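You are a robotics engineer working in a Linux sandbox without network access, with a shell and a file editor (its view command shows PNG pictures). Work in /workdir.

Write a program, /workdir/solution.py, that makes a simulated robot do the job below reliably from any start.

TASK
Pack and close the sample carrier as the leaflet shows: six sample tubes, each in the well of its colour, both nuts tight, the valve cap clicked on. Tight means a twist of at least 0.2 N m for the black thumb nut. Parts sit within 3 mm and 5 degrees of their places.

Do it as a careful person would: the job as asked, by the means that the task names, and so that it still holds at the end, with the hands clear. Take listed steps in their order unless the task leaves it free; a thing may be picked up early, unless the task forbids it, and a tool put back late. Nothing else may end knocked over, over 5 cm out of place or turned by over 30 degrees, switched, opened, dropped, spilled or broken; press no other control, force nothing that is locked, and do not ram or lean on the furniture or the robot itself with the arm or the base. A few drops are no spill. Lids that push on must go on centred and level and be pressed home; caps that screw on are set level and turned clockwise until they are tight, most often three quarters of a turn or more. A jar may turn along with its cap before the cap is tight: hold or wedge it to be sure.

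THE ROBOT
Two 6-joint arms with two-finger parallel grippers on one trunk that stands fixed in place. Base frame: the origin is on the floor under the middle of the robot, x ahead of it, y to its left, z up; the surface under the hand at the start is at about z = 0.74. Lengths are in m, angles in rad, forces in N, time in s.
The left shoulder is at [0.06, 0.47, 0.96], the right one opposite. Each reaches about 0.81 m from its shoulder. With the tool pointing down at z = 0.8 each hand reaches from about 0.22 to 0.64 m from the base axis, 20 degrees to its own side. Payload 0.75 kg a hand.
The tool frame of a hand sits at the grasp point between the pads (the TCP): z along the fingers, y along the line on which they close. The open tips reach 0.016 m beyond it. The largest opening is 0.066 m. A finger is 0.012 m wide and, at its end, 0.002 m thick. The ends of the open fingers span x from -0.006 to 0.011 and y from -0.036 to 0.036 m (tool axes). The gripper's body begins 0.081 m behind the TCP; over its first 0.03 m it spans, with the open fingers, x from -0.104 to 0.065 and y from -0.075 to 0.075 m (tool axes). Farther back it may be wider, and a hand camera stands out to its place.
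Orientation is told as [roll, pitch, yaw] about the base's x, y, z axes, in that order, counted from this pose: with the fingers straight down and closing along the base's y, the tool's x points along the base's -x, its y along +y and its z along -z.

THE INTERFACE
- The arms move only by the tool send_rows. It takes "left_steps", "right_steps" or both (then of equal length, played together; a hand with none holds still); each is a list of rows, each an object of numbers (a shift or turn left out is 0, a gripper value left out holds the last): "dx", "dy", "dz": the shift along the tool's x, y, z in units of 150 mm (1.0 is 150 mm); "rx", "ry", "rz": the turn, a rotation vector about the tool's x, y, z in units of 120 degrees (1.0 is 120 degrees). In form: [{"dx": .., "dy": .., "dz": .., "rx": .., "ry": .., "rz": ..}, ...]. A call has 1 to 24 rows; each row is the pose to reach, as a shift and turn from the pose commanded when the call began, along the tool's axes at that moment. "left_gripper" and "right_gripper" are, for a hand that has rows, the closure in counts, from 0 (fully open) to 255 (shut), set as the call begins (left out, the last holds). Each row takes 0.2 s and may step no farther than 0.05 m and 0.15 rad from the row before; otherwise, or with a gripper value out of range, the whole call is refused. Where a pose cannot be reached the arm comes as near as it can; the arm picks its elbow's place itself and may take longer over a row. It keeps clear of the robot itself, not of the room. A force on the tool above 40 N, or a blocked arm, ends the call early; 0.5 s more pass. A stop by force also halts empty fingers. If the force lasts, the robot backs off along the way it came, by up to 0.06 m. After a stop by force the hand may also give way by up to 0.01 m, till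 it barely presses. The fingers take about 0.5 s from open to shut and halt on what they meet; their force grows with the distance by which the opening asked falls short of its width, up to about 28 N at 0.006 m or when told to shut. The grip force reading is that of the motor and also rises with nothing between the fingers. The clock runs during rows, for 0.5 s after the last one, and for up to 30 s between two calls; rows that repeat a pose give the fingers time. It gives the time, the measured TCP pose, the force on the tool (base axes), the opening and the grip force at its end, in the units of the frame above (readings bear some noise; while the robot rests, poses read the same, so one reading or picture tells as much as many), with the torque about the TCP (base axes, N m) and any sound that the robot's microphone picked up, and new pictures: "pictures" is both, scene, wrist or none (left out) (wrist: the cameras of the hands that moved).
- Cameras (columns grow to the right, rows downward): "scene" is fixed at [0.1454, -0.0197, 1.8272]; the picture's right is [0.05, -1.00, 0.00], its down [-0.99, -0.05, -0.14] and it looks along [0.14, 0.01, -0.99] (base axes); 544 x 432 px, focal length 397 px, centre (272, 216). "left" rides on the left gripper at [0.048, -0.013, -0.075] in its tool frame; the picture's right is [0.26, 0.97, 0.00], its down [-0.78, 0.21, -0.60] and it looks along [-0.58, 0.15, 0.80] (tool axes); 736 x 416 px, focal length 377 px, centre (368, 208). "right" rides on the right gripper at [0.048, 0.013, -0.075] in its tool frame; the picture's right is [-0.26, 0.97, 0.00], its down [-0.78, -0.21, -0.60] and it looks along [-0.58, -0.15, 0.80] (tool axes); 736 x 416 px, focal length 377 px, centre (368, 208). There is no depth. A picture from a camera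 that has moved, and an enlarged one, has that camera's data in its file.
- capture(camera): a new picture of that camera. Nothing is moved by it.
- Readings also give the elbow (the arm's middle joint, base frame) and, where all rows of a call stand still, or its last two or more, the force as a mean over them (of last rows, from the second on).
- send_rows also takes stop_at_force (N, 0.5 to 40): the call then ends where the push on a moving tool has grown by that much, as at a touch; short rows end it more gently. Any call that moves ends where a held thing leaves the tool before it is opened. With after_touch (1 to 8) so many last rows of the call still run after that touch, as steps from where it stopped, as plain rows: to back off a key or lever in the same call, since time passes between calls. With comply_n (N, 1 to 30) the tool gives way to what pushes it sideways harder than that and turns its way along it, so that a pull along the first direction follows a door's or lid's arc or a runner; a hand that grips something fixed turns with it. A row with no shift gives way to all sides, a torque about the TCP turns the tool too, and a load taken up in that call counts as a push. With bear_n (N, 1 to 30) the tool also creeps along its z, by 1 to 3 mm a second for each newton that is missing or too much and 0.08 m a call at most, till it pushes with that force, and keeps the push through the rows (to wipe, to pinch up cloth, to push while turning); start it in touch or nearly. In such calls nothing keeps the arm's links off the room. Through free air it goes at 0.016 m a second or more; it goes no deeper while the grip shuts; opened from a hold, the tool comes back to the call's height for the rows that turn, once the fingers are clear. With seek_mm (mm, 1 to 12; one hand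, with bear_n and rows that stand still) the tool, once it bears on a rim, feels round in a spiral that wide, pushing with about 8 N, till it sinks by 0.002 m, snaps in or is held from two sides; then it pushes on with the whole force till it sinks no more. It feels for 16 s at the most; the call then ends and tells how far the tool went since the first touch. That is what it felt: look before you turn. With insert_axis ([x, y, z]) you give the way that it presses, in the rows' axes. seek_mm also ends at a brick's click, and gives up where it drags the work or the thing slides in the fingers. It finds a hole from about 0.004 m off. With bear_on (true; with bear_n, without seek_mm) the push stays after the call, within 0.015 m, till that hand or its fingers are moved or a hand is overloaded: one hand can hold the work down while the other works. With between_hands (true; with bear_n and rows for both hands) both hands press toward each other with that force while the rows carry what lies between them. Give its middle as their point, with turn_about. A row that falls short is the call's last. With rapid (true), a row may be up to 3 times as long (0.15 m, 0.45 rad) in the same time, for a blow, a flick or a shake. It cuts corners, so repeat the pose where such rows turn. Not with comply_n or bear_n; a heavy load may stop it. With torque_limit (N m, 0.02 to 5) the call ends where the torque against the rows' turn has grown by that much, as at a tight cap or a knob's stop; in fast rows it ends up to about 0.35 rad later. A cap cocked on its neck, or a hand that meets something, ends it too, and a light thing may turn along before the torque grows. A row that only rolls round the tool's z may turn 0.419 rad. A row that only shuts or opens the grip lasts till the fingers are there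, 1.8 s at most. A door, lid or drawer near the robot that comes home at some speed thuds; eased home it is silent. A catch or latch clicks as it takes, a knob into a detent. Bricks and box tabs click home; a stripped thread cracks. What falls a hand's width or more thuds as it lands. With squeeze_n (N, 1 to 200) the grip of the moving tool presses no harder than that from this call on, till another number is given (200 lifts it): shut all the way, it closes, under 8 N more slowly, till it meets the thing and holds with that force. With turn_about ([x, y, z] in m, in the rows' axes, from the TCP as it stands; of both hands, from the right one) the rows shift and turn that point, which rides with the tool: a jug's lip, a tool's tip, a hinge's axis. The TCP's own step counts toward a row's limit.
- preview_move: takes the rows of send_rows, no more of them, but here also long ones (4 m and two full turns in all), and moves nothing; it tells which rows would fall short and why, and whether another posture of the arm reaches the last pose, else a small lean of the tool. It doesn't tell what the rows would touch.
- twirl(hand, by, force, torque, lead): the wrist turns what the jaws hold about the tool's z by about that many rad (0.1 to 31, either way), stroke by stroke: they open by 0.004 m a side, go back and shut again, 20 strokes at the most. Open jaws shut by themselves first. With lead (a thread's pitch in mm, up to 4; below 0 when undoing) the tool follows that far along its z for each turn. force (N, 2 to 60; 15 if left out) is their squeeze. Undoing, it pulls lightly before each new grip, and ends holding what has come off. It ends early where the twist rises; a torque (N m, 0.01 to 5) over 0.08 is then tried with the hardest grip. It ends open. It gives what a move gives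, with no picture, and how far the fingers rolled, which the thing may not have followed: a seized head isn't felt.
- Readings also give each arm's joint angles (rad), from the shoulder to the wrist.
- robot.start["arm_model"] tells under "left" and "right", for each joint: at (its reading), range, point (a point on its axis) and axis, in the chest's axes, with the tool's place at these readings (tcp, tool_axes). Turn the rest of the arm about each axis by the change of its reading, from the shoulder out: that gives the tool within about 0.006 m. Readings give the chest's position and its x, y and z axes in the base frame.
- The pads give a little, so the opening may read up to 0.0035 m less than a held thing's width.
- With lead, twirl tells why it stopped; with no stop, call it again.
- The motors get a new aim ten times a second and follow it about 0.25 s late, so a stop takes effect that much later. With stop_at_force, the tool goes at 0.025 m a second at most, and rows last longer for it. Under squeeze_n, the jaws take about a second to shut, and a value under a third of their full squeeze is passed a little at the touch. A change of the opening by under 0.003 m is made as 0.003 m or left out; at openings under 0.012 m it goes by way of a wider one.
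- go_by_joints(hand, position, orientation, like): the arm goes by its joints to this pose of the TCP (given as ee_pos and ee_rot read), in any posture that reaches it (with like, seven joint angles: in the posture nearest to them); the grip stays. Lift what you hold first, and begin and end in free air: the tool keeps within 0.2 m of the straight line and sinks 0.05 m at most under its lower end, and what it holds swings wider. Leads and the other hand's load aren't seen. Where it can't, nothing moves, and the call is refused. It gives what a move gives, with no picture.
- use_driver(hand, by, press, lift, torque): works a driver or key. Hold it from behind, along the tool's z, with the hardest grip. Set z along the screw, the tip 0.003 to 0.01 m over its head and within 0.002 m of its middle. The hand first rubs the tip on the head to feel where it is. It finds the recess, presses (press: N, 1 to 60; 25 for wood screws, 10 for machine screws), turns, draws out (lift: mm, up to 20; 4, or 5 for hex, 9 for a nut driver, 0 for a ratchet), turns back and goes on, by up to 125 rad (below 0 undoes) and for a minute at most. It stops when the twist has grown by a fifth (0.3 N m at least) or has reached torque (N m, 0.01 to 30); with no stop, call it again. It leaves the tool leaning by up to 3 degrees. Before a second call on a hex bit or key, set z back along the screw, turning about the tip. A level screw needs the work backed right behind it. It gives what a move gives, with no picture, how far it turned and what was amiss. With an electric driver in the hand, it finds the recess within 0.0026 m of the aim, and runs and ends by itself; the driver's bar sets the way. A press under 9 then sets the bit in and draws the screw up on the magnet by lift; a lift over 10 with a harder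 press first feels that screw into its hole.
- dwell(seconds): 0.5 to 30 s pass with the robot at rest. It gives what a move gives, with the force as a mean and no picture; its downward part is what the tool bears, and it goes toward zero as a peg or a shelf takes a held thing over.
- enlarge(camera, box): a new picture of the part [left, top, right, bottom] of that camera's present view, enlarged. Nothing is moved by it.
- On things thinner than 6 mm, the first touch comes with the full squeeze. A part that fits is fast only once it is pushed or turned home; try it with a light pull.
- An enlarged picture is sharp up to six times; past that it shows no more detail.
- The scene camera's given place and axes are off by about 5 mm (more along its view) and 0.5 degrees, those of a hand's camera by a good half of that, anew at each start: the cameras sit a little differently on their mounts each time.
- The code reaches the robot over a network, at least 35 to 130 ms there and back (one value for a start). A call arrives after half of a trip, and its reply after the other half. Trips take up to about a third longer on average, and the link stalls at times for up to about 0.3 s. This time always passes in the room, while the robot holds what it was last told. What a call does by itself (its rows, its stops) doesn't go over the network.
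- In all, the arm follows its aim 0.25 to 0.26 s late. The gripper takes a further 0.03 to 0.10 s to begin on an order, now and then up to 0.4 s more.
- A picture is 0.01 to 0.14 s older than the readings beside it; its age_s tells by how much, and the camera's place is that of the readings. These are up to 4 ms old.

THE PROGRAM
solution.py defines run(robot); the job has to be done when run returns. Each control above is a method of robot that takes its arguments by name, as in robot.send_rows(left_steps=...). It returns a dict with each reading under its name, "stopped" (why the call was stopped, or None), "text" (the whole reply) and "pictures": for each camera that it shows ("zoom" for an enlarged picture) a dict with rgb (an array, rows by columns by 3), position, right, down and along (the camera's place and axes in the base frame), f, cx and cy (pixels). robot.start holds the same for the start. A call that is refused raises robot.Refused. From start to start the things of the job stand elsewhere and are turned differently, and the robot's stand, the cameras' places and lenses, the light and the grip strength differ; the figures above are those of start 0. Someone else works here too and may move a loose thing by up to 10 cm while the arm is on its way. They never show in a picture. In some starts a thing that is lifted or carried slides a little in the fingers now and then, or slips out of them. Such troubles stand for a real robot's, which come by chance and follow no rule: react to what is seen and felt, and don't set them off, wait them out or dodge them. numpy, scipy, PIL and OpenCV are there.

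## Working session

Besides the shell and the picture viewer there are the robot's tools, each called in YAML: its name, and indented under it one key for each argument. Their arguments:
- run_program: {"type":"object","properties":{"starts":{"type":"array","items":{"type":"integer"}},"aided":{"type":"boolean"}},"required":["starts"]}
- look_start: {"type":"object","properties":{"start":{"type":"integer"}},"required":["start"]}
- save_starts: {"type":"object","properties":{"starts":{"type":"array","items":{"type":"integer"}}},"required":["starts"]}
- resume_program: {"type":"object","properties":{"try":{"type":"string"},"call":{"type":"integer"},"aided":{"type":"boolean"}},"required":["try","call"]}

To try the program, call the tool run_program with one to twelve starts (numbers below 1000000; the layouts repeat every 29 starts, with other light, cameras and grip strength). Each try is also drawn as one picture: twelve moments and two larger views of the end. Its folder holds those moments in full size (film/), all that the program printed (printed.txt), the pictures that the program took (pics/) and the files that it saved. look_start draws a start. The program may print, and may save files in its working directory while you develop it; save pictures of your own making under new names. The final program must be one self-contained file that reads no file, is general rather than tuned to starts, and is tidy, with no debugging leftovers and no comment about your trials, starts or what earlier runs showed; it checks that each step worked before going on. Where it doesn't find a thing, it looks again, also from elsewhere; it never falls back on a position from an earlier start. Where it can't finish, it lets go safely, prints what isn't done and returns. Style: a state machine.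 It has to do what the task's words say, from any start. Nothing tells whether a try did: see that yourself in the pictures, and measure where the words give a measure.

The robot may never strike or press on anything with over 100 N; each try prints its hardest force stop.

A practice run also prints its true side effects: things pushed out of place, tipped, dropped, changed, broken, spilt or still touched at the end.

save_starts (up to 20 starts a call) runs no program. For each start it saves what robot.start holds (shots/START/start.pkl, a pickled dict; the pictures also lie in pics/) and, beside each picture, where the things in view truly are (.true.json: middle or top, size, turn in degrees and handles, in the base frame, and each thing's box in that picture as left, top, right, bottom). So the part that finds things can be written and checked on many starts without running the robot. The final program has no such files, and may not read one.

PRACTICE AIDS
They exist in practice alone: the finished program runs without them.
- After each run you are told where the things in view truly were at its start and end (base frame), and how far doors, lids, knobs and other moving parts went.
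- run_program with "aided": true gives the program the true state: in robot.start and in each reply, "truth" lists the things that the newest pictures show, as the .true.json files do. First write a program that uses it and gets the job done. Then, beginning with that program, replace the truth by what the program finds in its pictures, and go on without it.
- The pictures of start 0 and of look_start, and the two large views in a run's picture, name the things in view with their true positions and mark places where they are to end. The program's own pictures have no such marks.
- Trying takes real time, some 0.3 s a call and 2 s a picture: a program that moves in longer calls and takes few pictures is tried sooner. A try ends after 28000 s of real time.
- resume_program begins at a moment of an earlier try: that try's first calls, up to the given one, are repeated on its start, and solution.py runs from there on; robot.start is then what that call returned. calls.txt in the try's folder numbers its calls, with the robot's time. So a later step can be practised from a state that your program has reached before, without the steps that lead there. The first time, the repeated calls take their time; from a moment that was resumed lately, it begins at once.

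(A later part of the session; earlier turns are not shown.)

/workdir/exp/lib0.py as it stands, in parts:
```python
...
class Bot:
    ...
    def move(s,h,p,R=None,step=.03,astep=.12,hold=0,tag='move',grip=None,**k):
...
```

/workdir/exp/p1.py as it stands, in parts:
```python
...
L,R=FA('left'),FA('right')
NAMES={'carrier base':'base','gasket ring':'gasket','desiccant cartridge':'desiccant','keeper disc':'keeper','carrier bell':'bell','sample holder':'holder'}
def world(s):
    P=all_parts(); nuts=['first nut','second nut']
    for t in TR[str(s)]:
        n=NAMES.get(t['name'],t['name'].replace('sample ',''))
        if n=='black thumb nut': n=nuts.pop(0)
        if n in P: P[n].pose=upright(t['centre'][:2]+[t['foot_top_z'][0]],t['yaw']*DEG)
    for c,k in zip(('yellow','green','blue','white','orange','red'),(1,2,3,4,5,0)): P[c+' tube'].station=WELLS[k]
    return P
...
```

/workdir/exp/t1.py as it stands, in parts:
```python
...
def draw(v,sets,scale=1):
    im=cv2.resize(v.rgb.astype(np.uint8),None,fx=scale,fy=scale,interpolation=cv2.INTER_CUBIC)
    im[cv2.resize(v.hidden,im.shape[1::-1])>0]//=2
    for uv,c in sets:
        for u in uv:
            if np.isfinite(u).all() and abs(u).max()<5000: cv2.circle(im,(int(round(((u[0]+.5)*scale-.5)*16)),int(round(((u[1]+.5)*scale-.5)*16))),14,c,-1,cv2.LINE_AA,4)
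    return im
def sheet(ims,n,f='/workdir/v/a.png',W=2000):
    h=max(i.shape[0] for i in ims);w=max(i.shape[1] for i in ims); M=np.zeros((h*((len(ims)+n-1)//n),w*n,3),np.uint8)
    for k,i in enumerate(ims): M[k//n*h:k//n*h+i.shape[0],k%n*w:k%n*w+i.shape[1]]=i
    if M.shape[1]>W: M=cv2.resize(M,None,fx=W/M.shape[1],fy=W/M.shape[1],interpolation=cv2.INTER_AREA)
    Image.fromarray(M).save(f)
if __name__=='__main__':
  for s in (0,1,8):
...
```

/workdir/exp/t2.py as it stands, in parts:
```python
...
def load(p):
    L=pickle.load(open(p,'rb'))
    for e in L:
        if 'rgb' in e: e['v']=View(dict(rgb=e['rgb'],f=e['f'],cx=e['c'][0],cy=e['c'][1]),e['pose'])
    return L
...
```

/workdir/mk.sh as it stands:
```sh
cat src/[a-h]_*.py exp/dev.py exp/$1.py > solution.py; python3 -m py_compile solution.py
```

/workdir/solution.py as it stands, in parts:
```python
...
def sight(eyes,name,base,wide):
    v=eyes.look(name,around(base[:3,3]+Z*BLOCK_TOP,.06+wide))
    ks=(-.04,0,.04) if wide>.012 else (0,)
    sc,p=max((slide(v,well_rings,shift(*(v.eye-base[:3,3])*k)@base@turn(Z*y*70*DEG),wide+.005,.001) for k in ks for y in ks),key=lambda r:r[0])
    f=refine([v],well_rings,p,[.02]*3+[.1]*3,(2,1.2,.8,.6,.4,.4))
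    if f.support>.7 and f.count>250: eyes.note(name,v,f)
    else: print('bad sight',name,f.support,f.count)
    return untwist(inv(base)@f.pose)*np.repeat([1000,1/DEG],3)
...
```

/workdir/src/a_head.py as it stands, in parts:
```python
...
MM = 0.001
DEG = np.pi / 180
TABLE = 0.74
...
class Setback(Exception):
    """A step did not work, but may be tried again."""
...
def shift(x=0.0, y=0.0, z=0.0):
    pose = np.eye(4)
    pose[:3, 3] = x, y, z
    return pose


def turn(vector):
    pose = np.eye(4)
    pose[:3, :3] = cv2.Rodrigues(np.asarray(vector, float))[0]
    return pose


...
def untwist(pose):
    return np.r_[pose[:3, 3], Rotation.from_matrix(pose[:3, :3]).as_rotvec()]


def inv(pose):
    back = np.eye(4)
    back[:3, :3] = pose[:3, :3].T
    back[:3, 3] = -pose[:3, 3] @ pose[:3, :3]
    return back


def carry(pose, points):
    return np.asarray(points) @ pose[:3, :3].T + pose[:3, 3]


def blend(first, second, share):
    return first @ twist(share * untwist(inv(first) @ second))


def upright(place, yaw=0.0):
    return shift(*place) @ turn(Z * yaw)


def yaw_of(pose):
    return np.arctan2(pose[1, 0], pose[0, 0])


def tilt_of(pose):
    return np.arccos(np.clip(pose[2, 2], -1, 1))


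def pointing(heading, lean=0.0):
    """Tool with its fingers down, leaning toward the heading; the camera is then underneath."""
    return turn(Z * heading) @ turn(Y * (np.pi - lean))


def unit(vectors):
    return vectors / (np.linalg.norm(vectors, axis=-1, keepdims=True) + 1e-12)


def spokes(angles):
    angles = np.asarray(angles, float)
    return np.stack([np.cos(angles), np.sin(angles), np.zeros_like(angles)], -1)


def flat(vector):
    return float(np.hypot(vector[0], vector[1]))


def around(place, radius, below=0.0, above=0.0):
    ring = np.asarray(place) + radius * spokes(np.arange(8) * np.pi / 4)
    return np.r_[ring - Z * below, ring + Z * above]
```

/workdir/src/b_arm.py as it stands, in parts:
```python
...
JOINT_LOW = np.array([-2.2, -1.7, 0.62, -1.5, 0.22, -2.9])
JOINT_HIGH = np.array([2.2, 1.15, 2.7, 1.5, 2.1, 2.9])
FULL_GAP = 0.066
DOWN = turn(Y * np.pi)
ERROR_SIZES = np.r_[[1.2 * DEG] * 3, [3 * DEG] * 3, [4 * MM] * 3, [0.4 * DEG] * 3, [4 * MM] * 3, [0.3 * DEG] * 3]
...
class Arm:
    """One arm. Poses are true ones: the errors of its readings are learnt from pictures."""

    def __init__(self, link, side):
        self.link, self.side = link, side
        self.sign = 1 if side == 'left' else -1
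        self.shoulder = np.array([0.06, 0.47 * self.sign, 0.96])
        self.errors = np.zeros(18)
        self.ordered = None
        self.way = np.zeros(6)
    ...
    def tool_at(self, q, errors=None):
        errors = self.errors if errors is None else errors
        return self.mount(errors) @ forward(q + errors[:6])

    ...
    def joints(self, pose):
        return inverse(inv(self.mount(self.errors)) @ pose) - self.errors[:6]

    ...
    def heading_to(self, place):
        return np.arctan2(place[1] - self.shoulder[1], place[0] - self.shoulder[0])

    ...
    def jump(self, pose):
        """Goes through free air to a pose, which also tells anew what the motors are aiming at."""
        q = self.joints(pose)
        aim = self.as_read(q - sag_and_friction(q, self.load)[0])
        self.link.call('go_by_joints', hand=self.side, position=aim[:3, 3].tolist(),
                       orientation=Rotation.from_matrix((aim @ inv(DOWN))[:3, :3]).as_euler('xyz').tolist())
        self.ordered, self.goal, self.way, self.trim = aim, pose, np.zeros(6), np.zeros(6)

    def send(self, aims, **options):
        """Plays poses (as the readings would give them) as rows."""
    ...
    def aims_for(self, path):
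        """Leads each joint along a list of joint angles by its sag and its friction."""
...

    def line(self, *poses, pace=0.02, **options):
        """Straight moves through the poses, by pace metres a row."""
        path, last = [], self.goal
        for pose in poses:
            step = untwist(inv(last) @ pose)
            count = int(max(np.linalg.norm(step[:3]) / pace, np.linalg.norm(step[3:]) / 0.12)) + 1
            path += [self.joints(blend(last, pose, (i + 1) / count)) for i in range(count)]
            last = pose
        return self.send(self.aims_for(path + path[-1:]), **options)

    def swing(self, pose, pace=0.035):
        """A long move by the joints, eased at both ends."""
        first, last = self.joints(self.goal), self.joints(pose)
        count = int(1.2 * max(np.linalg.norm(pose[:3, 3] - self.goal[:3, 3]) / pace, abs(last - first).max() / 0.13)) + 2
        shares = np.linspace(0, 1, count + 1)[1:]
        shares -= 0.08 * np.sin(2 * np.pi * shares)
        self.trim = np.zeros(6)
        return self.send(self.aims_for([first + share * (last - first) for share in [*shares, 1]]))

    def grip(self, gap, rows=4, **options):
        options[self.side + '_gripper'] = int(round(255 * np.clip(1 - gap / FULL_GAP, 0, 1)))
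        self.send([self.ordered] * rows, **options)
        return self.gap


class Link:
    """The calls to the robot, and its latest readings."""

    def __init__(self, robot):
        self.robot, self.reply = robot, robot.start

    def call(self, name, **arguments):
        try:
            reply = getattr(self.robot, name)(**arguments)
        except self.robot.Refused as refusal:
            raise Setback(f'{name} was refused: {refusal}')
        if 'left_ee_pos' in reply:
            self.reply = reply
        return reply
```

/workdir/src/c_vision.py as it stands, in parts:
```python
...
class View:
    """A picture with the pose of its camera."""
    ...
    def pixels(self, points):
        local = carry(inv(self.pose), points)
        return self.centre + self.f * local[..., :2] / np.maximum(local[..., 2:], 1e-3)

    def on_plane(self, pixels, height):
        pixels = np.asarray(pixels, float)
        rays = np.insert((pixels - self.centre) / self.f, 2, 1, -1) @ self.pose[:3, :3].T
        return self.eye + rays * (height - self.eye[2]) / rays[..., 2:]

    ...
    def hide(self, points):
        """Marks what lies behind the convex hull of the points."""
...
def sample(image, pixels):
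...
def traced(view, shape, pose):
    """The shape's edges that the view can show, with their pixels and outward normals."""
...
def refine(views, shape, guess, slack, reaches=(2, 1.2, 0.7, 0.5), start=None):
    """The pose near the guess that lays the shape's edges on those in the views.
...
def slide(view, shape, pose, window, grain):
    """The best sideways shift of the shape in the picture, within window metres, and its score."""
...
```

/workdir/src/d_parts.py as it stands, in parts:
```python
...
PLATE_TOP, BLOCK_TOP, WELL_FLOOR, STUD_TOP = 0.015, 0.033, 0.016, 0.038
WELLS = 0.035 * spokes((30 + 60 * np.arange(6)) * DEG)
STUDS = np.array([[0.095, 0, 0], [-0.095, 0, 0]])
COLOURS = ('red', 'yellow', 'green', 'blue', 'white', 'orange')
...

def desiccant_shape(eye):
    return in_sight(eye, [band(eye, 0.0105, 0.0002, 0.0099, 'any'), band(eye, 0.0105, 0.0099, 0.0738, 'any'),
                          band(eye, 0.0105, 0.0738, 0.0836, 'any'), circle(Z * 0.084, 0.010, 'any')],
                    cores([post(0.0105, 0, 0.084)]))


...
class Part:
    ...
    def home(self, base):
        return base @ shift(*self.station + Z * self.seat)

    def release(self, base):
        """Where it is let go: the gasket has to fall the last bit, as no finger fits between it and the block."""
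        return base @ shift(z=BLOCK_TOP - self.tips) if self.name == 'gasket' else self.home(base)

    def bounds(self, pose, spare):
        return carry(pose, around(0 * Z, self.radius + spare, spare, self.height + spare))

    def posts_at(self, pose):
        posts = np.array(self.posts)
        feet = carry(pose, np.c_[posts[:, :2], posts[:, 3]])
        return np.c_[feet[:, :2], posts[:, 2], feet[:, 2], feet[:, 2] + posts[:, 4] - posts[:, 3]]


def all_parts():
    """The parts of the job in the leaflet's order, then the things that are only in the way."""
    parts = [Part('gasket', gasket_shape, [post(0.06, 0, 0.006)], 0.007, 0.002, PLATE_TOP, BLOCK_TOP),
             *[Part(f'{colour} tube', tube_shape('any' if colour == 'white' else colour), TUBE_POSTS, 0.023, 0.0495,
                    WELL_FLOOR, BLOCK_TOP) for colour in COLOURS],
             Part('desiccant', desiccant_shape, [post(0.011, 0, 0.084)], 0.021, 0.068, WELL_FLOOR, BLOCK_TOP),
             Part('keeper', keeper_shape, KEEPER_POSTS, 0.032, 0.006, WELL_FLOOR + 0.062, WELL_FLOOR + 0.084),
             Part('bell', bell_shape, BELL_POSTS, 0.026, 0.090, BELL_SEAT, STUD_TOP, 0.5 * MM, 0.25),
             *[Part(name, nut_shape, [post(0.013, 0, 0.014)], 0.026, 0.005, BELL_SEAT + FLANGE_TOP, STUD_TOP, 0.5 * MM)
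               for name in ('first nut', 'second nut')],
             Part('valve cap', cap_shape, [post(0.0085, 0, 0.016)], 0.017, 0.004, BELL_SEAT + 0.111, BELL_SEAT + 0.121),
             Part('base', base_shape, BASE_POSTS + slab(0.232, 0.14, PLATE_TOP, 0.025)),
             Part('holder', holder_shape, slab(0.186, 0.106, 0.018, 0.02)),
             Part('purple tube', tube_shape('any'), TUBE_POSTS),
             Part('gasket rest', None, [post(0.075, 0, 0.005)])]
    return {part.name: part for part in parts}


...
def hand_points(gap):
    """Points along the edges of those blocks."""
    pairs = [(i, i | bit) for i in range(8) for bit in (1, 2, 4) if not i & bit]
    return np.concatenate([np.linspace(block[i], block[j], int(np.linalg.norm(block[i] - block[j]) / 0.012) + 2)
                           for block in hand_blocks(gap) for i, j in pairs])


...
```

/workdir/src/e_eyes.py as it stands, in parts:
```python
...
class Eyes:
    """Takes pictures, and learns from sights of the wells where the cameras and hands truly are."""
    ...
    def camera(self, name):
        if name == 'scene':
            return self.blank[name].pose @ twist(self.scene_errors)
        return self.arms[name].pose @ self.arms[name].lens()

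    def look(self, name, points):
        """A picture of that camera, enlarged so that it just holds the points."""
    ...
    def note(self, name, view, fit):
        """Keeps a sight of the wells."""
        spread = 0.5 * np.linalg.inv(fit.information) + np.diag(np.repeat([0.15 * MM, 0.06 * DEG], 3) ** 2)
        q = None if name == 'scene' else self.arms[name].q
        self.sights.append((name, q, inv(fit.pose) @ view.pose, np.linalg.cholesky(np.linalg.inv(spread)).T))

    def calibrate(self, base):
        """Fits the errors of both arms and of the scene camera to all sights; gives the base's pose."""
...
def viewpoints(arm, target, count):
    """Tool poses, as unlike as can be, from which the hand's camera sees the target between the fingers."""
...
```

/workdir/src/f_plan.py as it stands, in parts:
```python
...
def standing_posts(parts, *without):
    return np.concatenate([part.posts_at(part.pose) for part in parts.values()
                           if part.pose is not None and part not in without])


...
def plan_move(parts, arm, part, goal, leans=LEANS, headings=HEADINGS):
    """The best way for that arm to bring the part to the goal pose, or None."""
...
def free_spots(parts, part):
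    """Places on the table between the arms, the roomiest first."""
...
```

```bash
cd /workdir; python3 - <<'E'
s=open('src/d_parts.py').read()
s=s.replace("shift(z=BLOCK_TOP - self.tips) if","shift(z=BLOCK_TOP) if")
s=s.replace("""    def posts_at(self""","""    def hulls(self, pose, spare=1.5 * MM):
        \"\"\"Convex sets of points that together hold the part.\"\"\"
        return [carry(pose, around([x, y, low], 1.08 * radius + spare, spare, high - low + spare))
                for x, y, radius, low, high in self.posts]

    def posts_at(self""")
open('src/d_parts.py','w').write(s)
s=open('src/b_arm.py').read()
a=s.index("    def swing("); b=s.index("    def grip(")
s=s[:a]+'''    def swing(self, pose, pace=0.035):
        """A long move, eased at both ends: straight if the arm can do that, else by the joints."""
        first, last = self.joints(self.goal), self.joints(pose)
        count = int(1.2 * max(np.linalg.norm(pose[:3, 3] - self.goal[:3, 3]) / pace, abs(last - first).max() / 0.13)) + 2
        shares = np.linspace(0, 1, count + 1)[1:]
        shares -= 0.08 * np.sin(2 * np.pi * shares)
        by_joints = (last - first) @ [1, 0, 0, 0, 0, -1]
        spin = by_joints + wrapped(yaw_of(pose @ inv(self.goal)) - by_joints)
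        unspun = spun(pose, -spin)
        poses = [spun(blend(self.goal, unspun, share), share * spin) for share in shares]
        path = np.array([self.joints(step) for step in poses])
        if min(map(self.margin, poses)) < -0.08 or abs(np.diff([first, *path], axis=0)).max() > 0.3:
            path = first + shares[:, None] * (last - first)
        self.trim = np.zeros(6)
        return self.send(self.aims_for([*path, last]))

    def miss(self, point):
        """How far a point that rides with the tool is from where it was sent."""
        return carry(self.pose, point) - carry(self.goal, point)

    def settle(self, pose, points, tolerance, rise=0.008):
        """Comes down to the pose until the points that ride with the tool are that near their places.

        The joints stick, so each try starts afresh from a little way off in all of them.
        """
        for attempt in range(6):
            away = self.joints(shift(z=rise) @ pose) + SHAKE_LOOSE
            self.send(self.aims_for([away] * 2 + self.straight(self.tool_at(away), [pose], 0.004)))
            miss = max(flat(self.miss(point)) for point in points)
            print('   settle', self.miss(points[0]) * 1000, (self.q - self.joints(pose)) * 1000)
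            if miss < tolerance * (1 + attempt / 4):
                break
            self.trim += (0.9 if attempt == 0 else 0.5) * np.clip(self.joints(pose) - self.q, -0.015, 0.015)
        return miss

'''+s[b:]
a=s.index("    def line("); b=s.index("    def swing(")
s=s[:a]+'''    def straight(self, last, poses, pace):
        """Joint angles along straight lines through the poses, pace metres apart, the last ones twice."""
        path = []
        for pose in poses:
            step = untwist(inv(last) @ pose)
            count = int(max(np.linalg.norm(step[:3]) / pace, np.linalg.norm(step[3:]) / 0.12)) + 1
            path += [self.joints(blend(last, pose, (i + 1) / count)) for i in range(count)]
            last = pose
        return path + path[-1:]

    def line(self, *poses, pace=0.02, **options):
        return self.send(self.aims_for(self.straight(self.goal, poses, pace)), **options)

'''+s[b:]
s=s.replace("FULL_GAP = 0.066\n","SHAKE_LOOSE = np.array([0.004, 0, 0, 0.008, 0.006, 0.012])\nFULL_GAP = 0.066\n")
open('src/b_arm.py','w').write(s)
s=open('src/a_head.py').read()
s=s.replace("def tilt_of(",'''def wrapped(angle, period=2 * np.pi):
    return (angle + period / 2) % period - period / 2


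def spun(pose, angle, centre=None):
    """The pose turned about an upright axis through the centre, or through its own origin."""
    centre = pose[:3, 3] if centre is None else centre
    return upright(centre, angle) @ shift(*-centre) @ pose


def tilt_of(''')
open('src/a_head.py','w').write(s)
E
cat > src/g_hand.py <<'E'


# ---------------------------------------------------------------- handling parts

STANDING = np.array([4 * MM, 4 * MM, 1 * MM, 0.3 * DEG, 0.3 * DEG, 3 * DEG])
BASE_SLACK = np.array([2 * MM, 2 * MM, 1 * MM, 0.25 * DEG, 0.25 * DEG, 1 * DEG])
HELD = np.array([1 * MM, 1 * MM, 1 * MM, 2 * DEG, 2 * DEG, 2 * DEG])


class Hand:
    """An arm at work, with the part that it holds."""

    def __init__(self, arm, eyes, parts):
        self.arm, self.eyes, self.parts = arm, eyes, parts
        self.part = self.held = None

    @property
    def carried(self):
        return self.arm.pose @ self.held

    def go(self, move, *arguments, **options):
        stopped = move(*arguments, **options)
        if stopped:
            raise Setback(f'the {self.arm.side} arm was stopped: {stopped}')

    def raised(self, pose, height):
        """The pose lifted to that height, and drawn toward the shoulder if it is out of reach there."""
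        pose = shift(z=max(height - pose[2, 3], 0)) @ pose
        inward = -5 * MM * spokes(self.arm.heading_to(pose[:3, 3]))
        for _ in range(12):
            if self.arm.joints(pose)[2] > JOINT_LOW[2] - 0.05:
                break
            pose = shift(*inward) @ pose
        return pose

    def travel(self, pose):
        """Up, across and down to the pose, over all that stands between."""
        arm = self.arm
        posts = np.r_[standing_posts(self.parts, self.part), PLATFORM]
        track = np.linspace(arm.goal[:2, 3], pose[:2, 3], 20)
        apart = np.linalg.norm(track[:, None] - posts[:, :2], axis=2).min(0) - posts[:, 2]
        top = posts[apart < 0.09 + (self.part.radius if self.part else 0), 4].max(initial=TABLE + 0.03)
        bulk = hand_points(arm.gap)
        if self.part:
            bulk = np.r_[bulk, self.part.bounds(self.held, 0)]
        height = top + 0.025 - min((bulk @ end[2, :3]).min() for end in (arm.goal, pose))
        if arm.goal[2, 3] < height - 0.003:
            self.go(arm.line, self.raised(arm.goal, height), pace=0.03)
        self.go(arm.swing, self.raised(pose, height))
        if pose[2, 3] < height - 0.003:
            self.go(arm.line, pose, pace=0.025)

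    def park(self):
        self.travel(shift(*self.arm.shoulder + [0.2, 0, 0.05]) @ pointing(0))

    def locate(self, part, window=0.012):
        """Finds a standing part anew in the hand's camera."""
        view = self.eyes.look(self.arm.side, part.bounds(part.pose, window + 0.005))
        moved = slide(view, part.shape, part.pose, window, 0.7 * MM)[1]
        middle = Z * part.height / 2
        place = view.on_plane(view.pixels(carry(moved, middle)), part.place[2] + middle[2]) - middle
        fit = refine([view], part.shape, upright(place, yaw_of(part.pose)), STANDING)
        keep('locate', view, name=part.name, fit=fit.pose, guess=part.pose)
        print('  locate', part.name, untwist(inv(part.pose) @ fit.pose) * UNITS, round(fit.support, 2), fit.count)
        if fit.support < 0.3:
            raise Setback(f'the {part.name} is not where it was seen')
        part.pose = upright(fit.pose[:3, 3], yaw_of(fit.pose))

    def pick(self, part, take):
        arm, relative = self.arm, inv(part.pose) @ take
        arm.grip(FULL_GAP, rows=1)
        self.travel(shift(z=0.055) @ take)
        self.locate(part)
        take = part.pose @ relative
        arm.grip(part.width + OPEN_BY, rows=1)
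        self.go(arm.line, shift(z=0.028) @ take)
        self.go(arm.line, take, pace=0.007)
        print('  at grasp', err(arm))
        if np.linalg.norm(arm.miss(Z * PAD)) > 1.6 * MM:
            arm.trim += arm.joints(take) - arm.q
            arm.settle(take, [Z * PAD], 1.5 * MM)
        before = arm.pose
        gap = arm.grip(0, rows=5, squeeze_n=8 if part.name == 'gasket' else 200)
        print('  gap', gap * 1000, err(arm))
        if not part.width - 0.006 < gap < part.width + 0.004:
            raise Setback(f'the {part.name} was not gripped')
        self.part, self.held = part, inv(before) @ part.pose
        self.held[1, 3] = inv(relative)[1, 3]
        arm.load = part.mass
        self.go(arm.line, shift(z=0.03) @ arm.goal, pace=0.008)
        print('  lifted', err(arm))
        self.study_hold([self.eyes.look(arm.side, part.bounds(self.carried, 0.012))])

    def study_hold(self, views):
        fit = refine(views, self.part.shape, self.carried, HELD)
        for view in views:
            keep('hold', view, name=self.part.name, fit=fit.pose, guess=self.carried)
        print('  hold', untwist(inv(self.carried) @ fit.pose) * UNITS, round(fit.support, 2), fit.count)
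        self.held = inv(self.arm.pose) @ fit.pose

    def aim(self, near, goal):
        """The tool pose close to near that brings the held part to the goal."""
        pose = near @ self.held
        tool = turn(np.cross(pose[:3, 2], goal[:3, 2])) @ near
        if self.part.name == 'bell':
            tool = turn(Z * wrapped(yaw_of(goal) - yaw_of(pose), np.pi)) @ tool
        return shift(*goal[:3, 3] - (tool @ self.held)[:3, 3]) @ tool

    def let_go(self, pose):
        arm, part = self.arm, self.part
        arm.grip(arm.gap + RELEASE_BY + 0.002, rows=3)
        part.pose, self.part, arm.load = pose, None, 0.0
        self.go(arm.line, shift(z=0.03) @ arm.goal, pace=0.01)

    def put_down(self, put, spot):
        arm, goal = self.arm, shift(*spot)
        self.travel(shift(z=0.03) @ self.aim(put, goal))
        self.study_hold([self.eyes.look(arm.side, self.part.bounds(self.carried, 0.012))])
        put = self.aim(put, goal)
        self.go(arm.line, shift(z=0.008) @ put, pace=0.008)
        self.go(arm.line, shift(z=-0.002 - arm.miss(0 * Z)[2]) @ put, pace=0.003)
        print('  put down', (self.carried[:3, 3] - spot) * 1000)
        self.let_go(upright([*self.carried[:2, 3], TABLE]))

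    def see_base(self, name):
        """A picture of the base with the held part over it, and the base's pose as it shows there."""
        base = self.parts['base']
        points = np.r_[around(base.place, 0.075, 0, 0.035), self.part.bounds(self.carried, 0.005)]
        view = self.eyes.look(name, points)
        clear = view.hidden.copy()
        for hull in self.part.hulls(self.carried, 3 * MM):
            view.hide(hull)
        for part in self.parts.values():
            if part.packed and part.name != 'gasket':
                for hull in part.hulls(part.pose):
                    view.hide(hull)
        fit = refine([view], base.shape, base.pose, BASE_SLACK, (3, 2, 1.2, 0.7, 0.5))
        keep('base', view, name='base', fit=fit.pose, guess=base.pose, hidden=view.hidden > 0)
        print('  base', name, untwist(inv(base.pose) @ fit.pose) * UNITS, round(fit.support, 2), fit.count)
        view.hidden = clear
        return view, fit

    def line_up(self, put, watchers=()):
        """Measures the held part against the base; gives the tool's pose for its release."""
        sights = [self.see_base(name) for name in (*watchers, self.arm.side)]
        base = sights[0][1].pose
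        for view, fit in sights:
            view.pose = base @ inv(fit.pose) @ view.pose
        self.study_hold([view for view, _ in sights])
        self.parts['base'].pose = upright([*base[:2, 3], TABLE], yaw_of(base))
        return self.aim(put, self.part.release(base))

    def seat(self, put, watchers=()):
        arm, part, base = self.arm, self.part, self.parts['base']
        depth = part.entry - (part.release(base.pose)[2, 3] - TABLE)
        put = self.aim(put, part.release(base.pose))
        self.travel(shift(z=depth + 0.012) @ put)
        for attempt in range(4):
            put = self.line_up(put, watchers)
            feet = carry(self.held, STUDS if part.name == 'bell' else [0 * Z])
            arm.settle(shift(z=depth + 0.0025) @ put, feet, part.play)
            if part.name == 'gasket':
                self.go(arm.line, shift(z=-0.004) @ put, pace=0.002)
                print('  gasket down', err(arm))
                return
            self.go(arm.line, shift(z=depth - 0.006) @ put, pace=0.002)
            print('  entering', arm.miss(feet[0]) * 1000, err(arm))
            if arm.miss(self.held[:3, 3])[2] < 0.004:
                self.go(arm.line, shift(z=-0.003) @ put, pace=0.004)
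                print('  home', arm.miss(feet[0]) * 1000, err(arm))
                return
            self.go(arm.line, shift(z=depth + 0.012) @ put, pace=0.008)
        raise Setback(f'the {part.name} does not go in')
E
cat > exp/dev.py <<'E'


import pickle,time
np.set_printoptions(precision=2,suppress=True,linewidth=200)
LOG=[]; UNITS=np.repeat([1000,1/DEG],3)
def keep(tag,view=None,**k):
    if view is not None:
        k.setdefault('hidden',view.hidden>0); k['hidden']=np.packbits(k['hidden'])
        k.update(jpg=cv2.imencode('.png',view.rgb.astype(np.uint8))[1],f=view.f,c=view.centre+.5,pose=view.pose.copy())
    LOG.append(dict(tag=tag,**k))
NAMES={'carrier base':'base','gasket ring':'gasket','desiccant cartridge':'desiccant','keeper disc':'keeper','carrier bell':'bell','sample holder':'holder'}
def from_truth(P,truth):
    nuts=['first nut','second nut']
    for t in truth:
        n=NAMES.get(t['name'],t['name'].replace('sample ',''))
        if n=='black thumb nut': n=nuts.pop(0)
        if n in P and not P[n].packed: P[n].pose=upright(t['centre'][:2]+[t['foot_top_z'][0]],t['yaw']*DEG)
def err(a): return np.r_[(a.pose[:3,3]-a.goal[:3,3])*1000,untwist(a.pose@inv(a.goal))[3:]/DEG]
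def park(a): return shift(*a.shoulder+[.2,0,.05])@pointing(0)
def sight(eyes,name,base,wide):
    v=eyes.look(name,around(base[:3,3]+Z*BLOCK_TOP,.06+wide))
    ks=(-.04,0,.04) if wide>.012 else (0,)
    sc,p=max((slide(v,well_rings,shift(*(v.eye-base[:3,3])*k)@base@turn(Z*y*70*DEG),wide+.005,.001) for k in ks for y in ks),key=lambda r:r[0])
    f=refine([v],well_rings,p,[.02]*3+[.1]*3,(2,1.2,.8,.6,.4,.4))
    if f.support>.7 and f.count>250: eyes.note(name,v,f)
    else: print('bad sight',name,f.support,f.count)
    return v,f
def ring_colours(v,pose):
    cols=np.array([np.median(sample(v.rgb,v.pixels(carry(pose,w+Z*.0334+.016*spokes(np.arange(24)*15*DEG)))),0) for w in WELLS])
    from scipy.optimize import linear_sum_assignment as lsa
    ref=np.array([(200,30,30),(230,200,30),(30,140,50),(30,70,200),(230,230,230),(240,130,20)],float)
    return lsa(-unit(ref)@unit(cols).T)[1]
def setup(robot,nl=10,nr=6):
    link=Link(robot); arms={s:Arm(link,s) for s in('left','right')}; eyes=Eyes(link,arms); P=all_parts()
    from_truth(P,robot.start['truth'])
    for a in arms.values(): a.jump(park(a))
    from_truth(P,link.call('capture',camera='scene')['truth']); base=B0=P['base'].pose
    v,f=sight(eyes,'scene',base,.02); base=eyes.calibrate(base)
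    for c,k in zip(COLOURS,ring_colours(v,f.pose)): P[c+' tube'].station=WELLS[k]
    print('wells',ring_colours(v,f.pose))
    for a,n in zip(arms.values(),(nl,nr)):
        if not n: continue
        for i,p in enumerate(viewpoints(a,base[:3,3]+Z*BLOCK_TOP,n)):
            st=a.swing(p); sight(eyes,a.side,base,.035 if i<3 else .012)
            if i<3 or i==n-1 or i==5: base=eyes.calibrate(base)
        a.swing(park(a))
    print('resid',eyes.residual.std(0),'base',untwist(inv(B0)@base)*UNITS,'t',link.reply['time_s'])
    for p in P.values():
        if p.pose is not None: p.pose=base@inv(B0)@p.pose
    return link,arms,eyes,P
def run(robot):
    try: job(robot)
    finally: pickle.dump(LOG,open('log.pkl','wb'))
def save_state(name,link,arms,eyes,P):
    st=dict(arms={s:{k:v for k,v in a.__dict__.items() if k!='link'} for s,a in arms.items()},blank=link.robot.start.get('pictures'),se=eyes.scene_errors,
        P={n:(p.pose,p.station,p.packed) for n,p in P.items()})
    pickle.dump(st,open(name+'.pkl','wb')); print('STATE',name,link.reply['time_s'])
def load_state(robot,f):
    st=pickle.load(open(f,'rb')); link=Link(robot); link.reply=dict(link.call('dwell',seconds=.5),pictures=st['blank'])
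    arms={s:Arm(link,s) for s in('left','right')}; eyes=Eyes(link,arms); eyes.scene_errors=st['se']; P=all_parts()
    for s,a in arms.items(): a.__dict__.update(st['arms'][s])
    for n,v in st['P'].items(): P[n].pose,P[n].station,P[n].packed=v
    return link,arms,eyes,P
E
cat > exp/e9.py <<'E'
def gaze(a,target,heading,lean,d,px=(0.02,-0.22)):
    lens=a.lens(); ray=lens[:3,:3]@unit(np.array([*px,1.0])); pose=pointing(heading,lean); pose[:3,3]=target-carry(pose,lens[:3,3]+ray*d); return pose
def bring(part,P,HL,HR,watch=False):
    L,R=HL.arm,HR.arm; goal=part.release(P['base'].pose); p=plan_move(P,L,part,goal)
    print('==',part.name,L.link.reply['time_s'])
    if not p or p.cost>2.5:
        for spot in free_spots(P,part):
            r=plan_move(P,R,part,shift(*spot))
            if not r: continue
            HL.park(); HR.pick(part,r.take); HR.put_down(r.put,spot); HR.park()
            p=plan_move(P,L,part,goal); break
    print('  plan lean',np.arcsin(-p.take[2,0])/DEG,p.cost)
    if watch:
        t=P['base'].place+Z*.04; HR.travel(gaze(R,t,R.heading_to(t)-.3,35*DEG,.36,(0.05,-.33)))
    HL.pick(part,p.take); HL.seat(p.put,('right','scene') if watch else ()); HL.let_go(part.home(P['base'].pose)); part.packed=True
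    keep('after',HL.eyes.look('left',around(P['base'].place,.09,0,.06)),name=part.name,fit=part.pose,guess=part.pose)
def job(robot):
    link,arms,eyes,P=setup(robot); HL,HR=(Hand(a,eyes,P) for a in arms.values())
    try:
        for part in list(P.values())[:10]:
            if part.name in('gasket','red tube','keeper','bell'): save_state(part.name.split()[0],link,arms,eyes,P)
            bring(part,P,HL,HR,part.name=='bell')
        HL.park(); HR.park(); save_state('nut',link,arms,eyes,P)
    except Setback as e: print('SETBACK',e)
E
sh mk.sh e9
```

```text
(no output)
```

run_program:
  starts: [0,2]
  aided: true

```text
start 0: the program ran to its end; ended at 457 s after 281 calls; force stops 0; side effects: none; picture: runs/014_start0/film.png
truly, at the start (base frame, m): carrier base middle [0.45, 0.095, 0.759], turned -89.0 degrees; gasket ring middle [0.308, 0.365, 0.753], turned -83.0 degrees; desiccant cartridge middle [0.57, -0.062, 0.782], turned 62.0 degrees; keeper disc middle [0.29, -0.192, 0.75], turned 50.0 degrees; carrier bell middle [0.505, 0.36, 0.801], turned -104.0 degrees; red sample tube middle [0.64, -0.261, 0.771], turned 172.0 degrees; yellow sample tube middle [0.452, -0.057, 0.771], turned -57.0 degrees; green sample tube middle [0.588, -0.016, 0.771], turned 6.0 degrees; blue sample tube middle [0.323, -0.033, 0.771], turned 40.0 degrees; white sample tube middle [0.589, -0.176, 0.771], turned -116.0 degrees; orange sample tube middle [0.337, 0.066, 0.771], turned -87.0 degrees; black thumb nut middle [0.268, 0.039, 0.747], turned 22.0 degrees; black thumb nut middle [0.569, 0.103, 0.747], turned 38.0 degrees; valve cap middle [0.306, 0.132, 0.748], turned 32.0 degrees; purple sample tube middle [0.459, -0.231, 0.775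], turned -61.0 degrees; sample holder middle [0.485, -0.165, 0.749], turned -90.0 degrees
truly, at the end (base frame, m): carrier base middle [0.45, 0.095, 0.759], turned -89.0 degrees; gasket ring middle [0.45, 0.094, 0.758], turned -113.0 degrees; desiccant cartridge middle [0.61, -0.093, 0.751], turned 51.0 degrees; keeper disc middle [0.29, -0.192, 0.75], turned 50.0 degrees; carrier bell middle [0.505, 0.36, 0.801], turned -104.0 degrees; red sample tube middle [0.468, 0.064, 0.788], turned -98.0 degrees; yellow sample tube middle [0.485, 0.096, 0.788], turned -88.0 degrees; green sample tube middle [0.466, 0.126, 0.788], turned -74.0 degrees; blue sample tube middle [0.432, 0.124, 0.788], turned 70.0 degrees; white sample tube middle [0.415, 0.094, 0.788], turned -114.0 degrees; orange sample tube middle [0.433, 0.064, 0.788], turned -69.0 degrees; black thumb nut middle [0.268, 0.039, 0.747], turned 22.0 degrees; black thumb nut middle [0.569, 0.103, 0.747], turned 38.0 degrees; valve cap middle [0.306, 0.132, 0.748], turned 32.0 degrees; sample holder middle [0.485, -0.165, 0.749], turned -90.0 degrees; sample carrier leaflet middle [0.759, 0.011, 0.873], turned -79.0 degrees
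-5.72]
   settle [0.84 0.67 0.44] [ 0.94 -1.1   0.54  2.59 -0.67  3.28]
   settle [0.35 0.19 0.12] [ 0.43  1.15 -2.67  0.42  2.79  5.28]
  entering [-0.07  0.06 -0.63] [ 0.03 -0.1  -0.62  0.14  0.09 -0.24]
  home [ 0.42 -0.27  4.49] [ 0.25 -0.26  4.49  0.   -0.15 -0.36]
== white tube 341.8
  locate white tube [ 2.69 -2.49  0.6  -0.   -0.07  0.01] 0.86 40
  at grasp [-0.48  0.91  0.48 -0.03 -0.1   0.33]
  gap 21.6 [-0.72  1.54 -0.05  0.1  -0.06  0.52]
  lifted [-0.81  1.4   0.91  0.19 -0.01  0.35]
  hold [ 0.32  0.24  0.57  0.4  -0.25 -0.  ] 0.72 89
  hold [-0.06 -0.1   0.02 -0.06  0.05  0.  ] 0.66 89
  put down [0.26 0.58 0.94]
  plan lean 7.016709298534874e-15 0.6978478707200634
  locate white tube [ 0.66  0.63  1.16 -0.   -0.31 -0.01] 0.73 112
  at grasp [-0.79 -1.2  -0.24  0.15 -0.07 -0.59]
  gap 21.6 [-0.75 -1.22 -1.34 -0.09 -0.18 -0.59]
  lifted [-0.1  -1.25  0.26  0.22 -0.22 -0.62]
  hold [ 0.88  0.   -0.04  0.75 -0.84  0.  ] 0.75 79
  base left [-0.2  -0.12 -0.05 -0.   -0.03 -0.17] 0.76 38
  hold [-0.98  0.46  1.39 -0.51  0.63  0.  ] 0.8 79
   settle [ 0.74 -1.2   0.26] [-1.39  2.31 -5.24  1.78  0.56 -0.93]
   settle [-1.41 -0.49  0.01] [-0.58  1.4  -2.61 -4.28  5.04 -0.93]
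   settle [-0.58  0.95 -0.38] [ 1.52 -0.56  2.43 -2.25  1.06 -2.93]
   settle [-0.19  0.15 -0.29] [-2.19 -1.88  4.54  4.49 -4.16  1.07]
  entering [-0.12  0.15  0.19] [-0.45  0.11  0.18  0.04 -0.29 -0.28]
  home [ 0.47 -0.27  5.15] [ 0.05 -0.37  5.15  0.09 -0.37 -0.35]
== orange tube 411.7
  plan lean 9.999999999999995 0.689894419436738
  locate orange tube [-1.38 -0.54  0.42  0.1   0.1   0.03] 0.79 96
  at grasp [-0.75 -0.53  0.64  0.12  0.07 -0.28]
  gap 21.6 [-0.78 -0.46  0.44  0.12 -0.03 -0.23]
  lifted [-0.09 -1.86  0.92  0.07 -0.   -0.3 ]
  hold [0.06 0.54 0.08 0.46 0.11 0.  ] 0.68 87
  base left [ 0.07 -0.09  0.37  0.05 -0.03  0.17] 0.79 29
  hold [-0.19  0.06 -0.    0.16  0.28 -0.  ] 0.69 88
   settle [ 0.17 -0.53 -0.86] [ 0.1   6.01 -8.54 -1.25  6.03 -1.11]
  entering [ 0.82 -1.32  3.99] [ 0.81 -1.26  3.99 -0.05 -0.    0.05]
  home [ 1.72 -1.49  4.08] [ 1.5  -1.35  4.07 -0.12 -0.19  0.05]
== desiccant 437.0
  locate desiccant [-2.3   1.25  0.76 -0.12  0.23 -0.05] 0.49 51
  at grasp [-0.96 -0.41 -1.75  0.05  0.01  0.19]
   settle [ 1.06 -0.15  1.52] [ 0.34  1.38 -8.8  -7.84  8.93  7.63]
  gap 20.7 [ 1.53 -0.11  1.26 -0.19 -0.28  0.02]
SETBACK the right arm was stopped: stopped in row 5 (right hand): the held thing left the tool; the commanded pose is now the measured one

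start 2: the program ran to its end; ended at 472 s after 300 calls; force stops 0; side effects: none; picture: runs/014_start2/film.png
truly, at the start (base frame, m): carrier base middle [0.438, 0.201, 0.759], turned -96.0 degrees; gasket ring middle [0.337, 0.475, 0.753], turned -78.0 degrees; desiccant cartridge middle [0.579, 0.136, 0.782], turned -150.0 degrees; keeper disc middle [0.328, -0.059, 0.75], turned -90.0 degrees; carrier bell middle [0.509, 0.46, 0.801], turned -96.0 degrees; red sample tube middle [0.414, -0.047, 0.771], turned 127.0 degrees; yellow sample tube middle [0.538, -0.202, 0.771], turned 164.0 degrees; green sample tube middle [0.365, -0.142, 0.771], turned 139.0 degrees; blue sample tube middle [0.556, 0.283, 0.771], turned 38.0 degrees; white sample tube middle [0.414, 0.044, 0.771], turned 122.0 degrees; orange sample tube middle [0.567, -0.258, 0.771], turned 122.0 degrees; black thumb nut middle [0.248, 0.302, 0.747], turned 139.0 degrees; black thumb nut middle [0.26, 0.048, 0.747], turned -140.0 degrees; valve cap middle [0.48, 0.052, 0.748], turned 25.0 degrees; purple sample tube middle [0.459, -0.131, 0.775], turned -61.0 degrees; sample holder middle [0.485, -0.065, 0.749], turned -90.0 degrees
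truly, at the end (base frame, m): carrier base middle [0.438, 0.201, 0.759], turned -96.0 degrees; gasket ring middle [0.438, 0.201, 0.766], turned -121.0 degrees; desiccant cartridge middle [0.438, 0.201, 0.799], turned -151.0 degrees; keeper disc middle [0.341, -0.144, 0.75], turned -94.0 degrees; carrier bell middle [0.509, 0.46, 0.801], turned -96.0 degrees; red sample tube middle [0.423, 0.233, 0.788], turned 169.0 degrees; yellow sample tube middle [0.417, 0.172, 0.788], turned -160.0 degrees; green sample tube middle [0.403, 0.204, 0.788], turned 169.0 degrees; blue sample tube middle [0.473, 0.196, 0.788], turned 38.0 degrees; white sample tube middle [0.459, 0.228, 0.788], turned 142.0 degrees; orange sample tube middle [0.452, 0.168, 0.788], turned -123.0 degrees; black thumb nut middle [0.248, 0.302, 0.747], turned 139.0 degrees; black thumb nut middle [0.26, 0.048, 0.747], turned -140.0 degrees; valve cap middle [0.48, 0.052, 0.748], turned 25.0 degrees; purple sample tube middle [0.459, -0.131, 0.775], turned -61.0 degrees; sample holder middle [0.485, -0.065, 0.749], turned -90.0 degrees
-2.63  2.83  0.55 -2.46 -0.09]
  entering [-0.61  0.14  0.87] [-0.7   0.25  0.87 -0.1  -0.08  0.04]
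  home [ 0.21 -0.88  4.48] [-0.03 -0.52  4.47 -0.32 -0.21  0.16]
== orange tube 356.5
  locate orange tube [ 0.67 -0.73  1.49 -0.01  0.01  0.  ] 0.89 108
  at grasp [ 0.41  0.99 -0.35 -0.13  0.05  0.3 ]
  gap 21.6 [ 0.72  1.39 -1.09  0.02 -0.17  0.46]
  lifted [0.1  1.5  0.39 0.05 0.29 0.23]
  hold [-0.73 -0.06  0.24  0.03  0.84 -0.  ] 0.95 87
  hold [ 0.18 -0.09 -0.26  0.02 -0.18  0.  ] 0.92 86
  put down [-1.05  1.73  0.45]
  plan lean 7.016709298534876e-15 0.8100775616588868
  locate orange tube [-0.33  0.08  0.37 -0.11  0.15  0.  ] 0.77 112
  at grasp [-1.55 -0.68 -0.52  0.06  0.25 -0.22]
   settle [ 0.98  0.79 -0.24] [ 0.85 -1.35  3.51  4.47 -4.29 -6.5 ]
  gap 21.4 [-0.37  0.41 -0.77 -0.09  0.09  0.49]
  lifted [ 0.82 -0.88  1.63 -0.1  -0.03  0.42]
  hold [ 0.26 -0.73  0.16 -0.16 -0.08 -0.  ] 0.73 77
  base left [-0.44 -0.37 -0.23 -0.2  -0.07 -0.05] 0.9 72
  hold [-0.05 -0.06  0.21 -0.12 -0.02  0.  ] 0.75 76
   settle [-1.28  0.41 -0.48] [-1.38 -0.87  3.36  0.93  0.37 -0.84]
   settle [-0.62 -0.93 -1.35] [-2.42  2.57  0.27  0.27 -2.48 -2.84]
   settle [ 0.57 -0.19  0.94] [-1.08 -3.81  3.42  3.04 -4.62 -2.84]
  entering [ 0.3  -0.4   0.74] [ 0.14 -0.37  0.74 -0.03 -0.15  0.09]
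  home [ 0.64 -1.05  4.28] [ 0.32 -0.93  4.28 -0.11 -0.29  0.03]
== desiccant 427.7
  plan lean 20.000000000000007 0.6170306519762693
  locate desiccant [-0.29 -1.66  1.08 -0.22  0.01  0.04] 0.5 82
  at grasp [-1.49 -0.41 -1.59 -0.09  0.16 -0.31]
   settle [-0.19 -0.62  0.26] [ -2.68   0.84  -2.73   6.31   2.74 -11.71]
  gap 20.5 [-0.46 -1.04  0.07 -0.02  0.07  0.41]
  lifted [-0.09 -0.72  2.34 -0.1  -0.22  0.49]
  hold [-0.26 -0.44  0.01 -0.5   0.22  0.  ] 0.75 110
  base left [ 0.12  0.03  0.17 -0.05 -0.01  0.09] 0.74 43
  hold [ 0.31 -0.28 -0.06 -0.16 -0.24 -0.  ] 0.71 111
   settle [-1.98 -0.86  0.06] [-3.91 -2.1   2.6   0.79  1.29 -7.82]
   settle [ 0.37  0.57 -0.33] [ 1.65  0.16  1.36 -1.31 -2.34  6.18]
  entering [-0.55 -0.25 -0.81] [-0.48 -0.11 -0.81 -0.08  0.04 -0.25]
  home [ 3.17 -2.25  4.88] [ 2.19 -1.87  4.82 -0.24 -0.66 -0.33]
STATE keeper 457.3
== keeper 457.3
  plan lean 20.000000000000007 0.9177190946715027
  locate keeper [-0.04  0.64  0.24  0.07 -0.12  0.  ] 0.8 118
  at grasp [-2.86  1.19 -1.04  0.45  0.23 -0.21]
   settle [-0.19  1.37 -2.57] [ 0.85  1.62  6.54 -0.31 -7.06 -3.46]
  gap 0.0 [-1.11  1.04 -2.96 -0.09  0.39  0.34]
SETBACK the keeper was not gripped
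```

```bash
cd /workdir; head -60 runs/014_start2/printed.txt; grep -A12 "== gasket" runs/014_start0/printed.txt; cat > exp/show.py <<'E'
# usage: show.py run filter [cols] ; filter is a python expr on e,i
from t1 import *
def load(run):
    L=pickle.load(open(f'/workdir/runs/{run}/log.pkl','rb'))
    for e in L:
        if 'jpg' in e:
            rgb=cv2.imdecode(e['jpg'],1); v=View(dict(rgb=rgb,f=e['f'],cx=e['c'][0],cy=e['c'][1]),e['pose'])
            v.hidden=np.unpackbits(e['hidden'])[:v.hidden.size].reshape(v.hidden.shape).astype(np.float32); e['v']=v
    return L
P=all_parts()
def over(e,dim=True):
    v=e['v']; sets=[]
    if e.get('fit') is not None and P[e['name']].shape: sets=[(traced(v,P[e['name']].shape,e['fit'])[1],(0,255,255))]
    h=v.hidden; v.hidden=h*0; im=draw(v,sets); v.hidden=h
    cs,_=cv2.findContours(np.uint8(h>0),cv2.RETR_LIST,cv2.CHAIN_APPROX_SIMPLE); cv2.drawContours(im,cs,-1,(255,0,255),1)
    cv2.putText(im,f"{e['i']} {e['tag']} {e.get('name','')}",(5,20),0,.7,(255,255,0),2); return im
if __name__=='__main__':
    ims=[]
    for run in sys.argv[1].split(','):
        L=load(run)
        for i,e in enumerate(L):
            e['i']=i; tag=e['tag']; name=e.get('name',''); n=len(L)
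            if 'v' in e and eval(sys.argv[2]): ims.append(over(e))
    print(len(ims)); sheet(ims[:int(sys.argv[4]) if len(sys.argv)>4 else 12],int(sys.argv[3]) if len(sys.argv)>3 else 3,W=1800)
E
cd exp; python3 show.py 014_start0,014_start2 "i<5 or i==n-1"
```

```text
bad sight scene 0.0 0
wells [3 5 4 1 2 0]
resid [0.8  0.72 0.51 0.35 0.4  0.45] base [-2.14 -1.98  0.    0.    0.   -0.12] t 100.1
STATE gasket 100.1
== gasket 100.1
  plan lean 7.016709298534876e-15 1.9934069654045463
  locate gasket [-0.79  0.44 -0.33  0.14  0.2  -0.05] 0.72 73
  at grasp [-0.01 -0.17  0.47 -0.3  -0.26 -0.3 ]
  gap 6.8999999999999995 [-0.52  0.2  -0.22 -0.13 -0.21 -0.39]
  lifted [ 0.08  1.01  0.23 -0.01 -0.07  0.07]
  hold [-1.09 -1.38  0.26  0.76 -0.86 -0.02] 0.56 18
  base left [-0.28 -0.16 -0.28 -0.05 -0.02 -0.27] 1.0 22
  hold [ 0.3  -0.95  0.69  0.12  0.99 -0.02] 0.66 17
   settle [-0.61  0.2  -1.19] [ 1.17  1.79  2.26 -3.81 -3.3   5.96]
   settle [0.4  0.73 0.53] [-0.01 -2.5   1.65  4.79 -0.9  -3.04]
   settle [-0.32 -0.58  0.3 ] [-2.58 -2.34  2.57  2.94 -3.02 -3.04]
  gasket down [ 0.3  -0.86  3.35 -0.07 -0.44 -0.06]
STATE red 129.7
== red tube 129.7
  plan lean 20.000000000000007 0.6769483598394869
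  locate red tube [ 0.83 -0.67  0.75 -0.11 -0.09 -0.01] 0.86 49
  at grasp [-1.46 -0.65 -0.07  0.01 -0.19 -0.14]
  gap 21.4 [-1.8  -0.5  -1.25  0.01 -0.18 -0.17]
  lifted [-0.69 -1.04  0.76  0.02 -0.21 -0.05]
  hold [-0.98 -0.11  1.   -0.26  0.16 -0.  ] 0.78 90
  base left [ 0.18  0.38  0.15 -0.1  -0.02  0.32] 0.92 201
  hold [-0.28  0.33  0.03  0.44 -0.   -0.  ] 0.88 91
   settle [-0.76 -0.48 -0.09] [-0.17 -1.8   3.46 -4.29 -4.34  8.17]
   settle [-0.26  0.61 -0.37] [ -2.64   1.43  -0.87   9.62   4.61 -15.83]
  entering [-0.64  0.25 -0.58] [-0.68 -0.08 -0.58  0.27 -0.04  0.13]
  home [ 0.97 -1.19  4.43] [ 0.57 -1.24  4.39  0.05 -0.35 -0.06]
== yellow tube 159.8
  locate yellow tube [-0.54 -0.66  0.93  0.19  0.21 -0.  ] 0.92 106
  at grasp [-0.7   1.58  0.61 -0.   -0.08  0.35]
   settle [ 1.8  -2.41  0.2 ] [-6.29  0.74 -2.1   2.67  1.09  0.13]
   settle [-0.08  0.14 -0.34] [ 0.42 -0.54  2.59 -0.38 -3.9   0.13]
  gap 21.4 [ 0.32 -1.05 -0.81 -0.29 -0.2   0.18]
  lifted [ 0.54 -0.26 -0.28 -0.08  0.18  0.28]
  hold [-0.21 -0.34  0.05 -0.12 -0.03 -0.  ] 0.94 87
  hold [-0.01  0.01  0.03 -0.14  0.23  0.  ] 0.9 87
  put down [-1.46 -0.23  0.54]
  plan lean 9.999999999999995 0.5098871669318398
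  locate yellow tube [-0.35  0.01  0.44 -0.06  0.16 -0.  ] 0.81 103
  at grasp [-1.67 -0.66  0.41 -0.22 -0.02 -0.52]
   settle [1.7  0.94 0.16] [ 2.05  0.49 -1.71  6.16  2.06 -9.66]
   settle [-1.77 -0.2  -1.76] [-2.95  3.63 -0.39 -0.85  1.58 -4.66]
  gap 21.4 [-1.7  -0.55 -1.93  0.06  0.17  0.22]
  lifted [-0.9  -0.66  0.3   0.08  0.03  0.23]
  hold [ 1.64  0.54  0.2   0.57 -1.39 -0.  ] 0.72 84
  base left [ 0.1  -0.28  0.06 -0.1   0.02 -0.08] 0.82 217
  hold [-0.04 -0.02  0.06 -0.02 -0.02  0.  ] 0.76 85
   settle [-0.48  0.15 -0.44] [-1.59 -1.62  4.77  2.53 -5.05  1.43]
  entering [-0.59 -0.51 -0.09] [-0.82 -0.31 -0.11 -0.18 -0.21 -0.06]
  home [ 0.26 -0.98  3.76] [ 0.02 -0.8   3.75 -0.15 -0.22 -0.31]
== green tube 229.5
  locate green tube [-0.1  -0.3   0.48  0.06  0.09 -0.  ] 0.76 108
  at grasp [-0.94  1.31  0.29 -0.04 -0.14  0.56]
   settle [ 1.62 -1.56 -0.56] [-4.39  0.91  0.95 -2.16 -2.34  8.58]
   settle [ 0.19 -0.15  0.54] [ -4.01  -0.78  -0.98  11.67   2.63 -11.42]
  gap 21.4 [ 1.28 -1.2   0.34 -0.1  -0.02  0.38]
== gasket 97.7
  plan lean 7.016709298534876e-15 1.9898121955325367
  locate gasket [-0.87  2.79  0.91  0.03  0.08  0.01] 0.65 71
  at grasp [-0.17  0.15 -0.12  0.07 -0.1  -0.1 ]
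  gap 7.0 [-0.45  0.04 -0.7   0.02 -0.06 -0.28]
  lifted [-0.07  0.31 -0.35 -0.08  0.11 -0.24]
  hold [-1.18 -2.   -0.6  -0.08 -0.14 -0.01] 0.99 15
  base left [-0.    0.43  0.07  0.    0.01 -0.15] 1.0 7
  hold [ 0.11 -0.55  0.15 -0.44  1.33 -0.  ] 0.93 15
   settle [-0.65 -0.4   0.21] [-2.97 -2.33  2.95  4.53 -1.68 -3.63]
   settle [ 0.64  0.41 -0.29] [ 2.21  4.58 -7.45 -2.41  6.88  1.37]
   settle [ 0.3   0.03 -0.38] [ 1.37  1.38 -0.82 -2.7  -0.35  0.37]
  gasket down [ 0.36 -0.16  3.06 -0.14 -0.    0.09]
12
```

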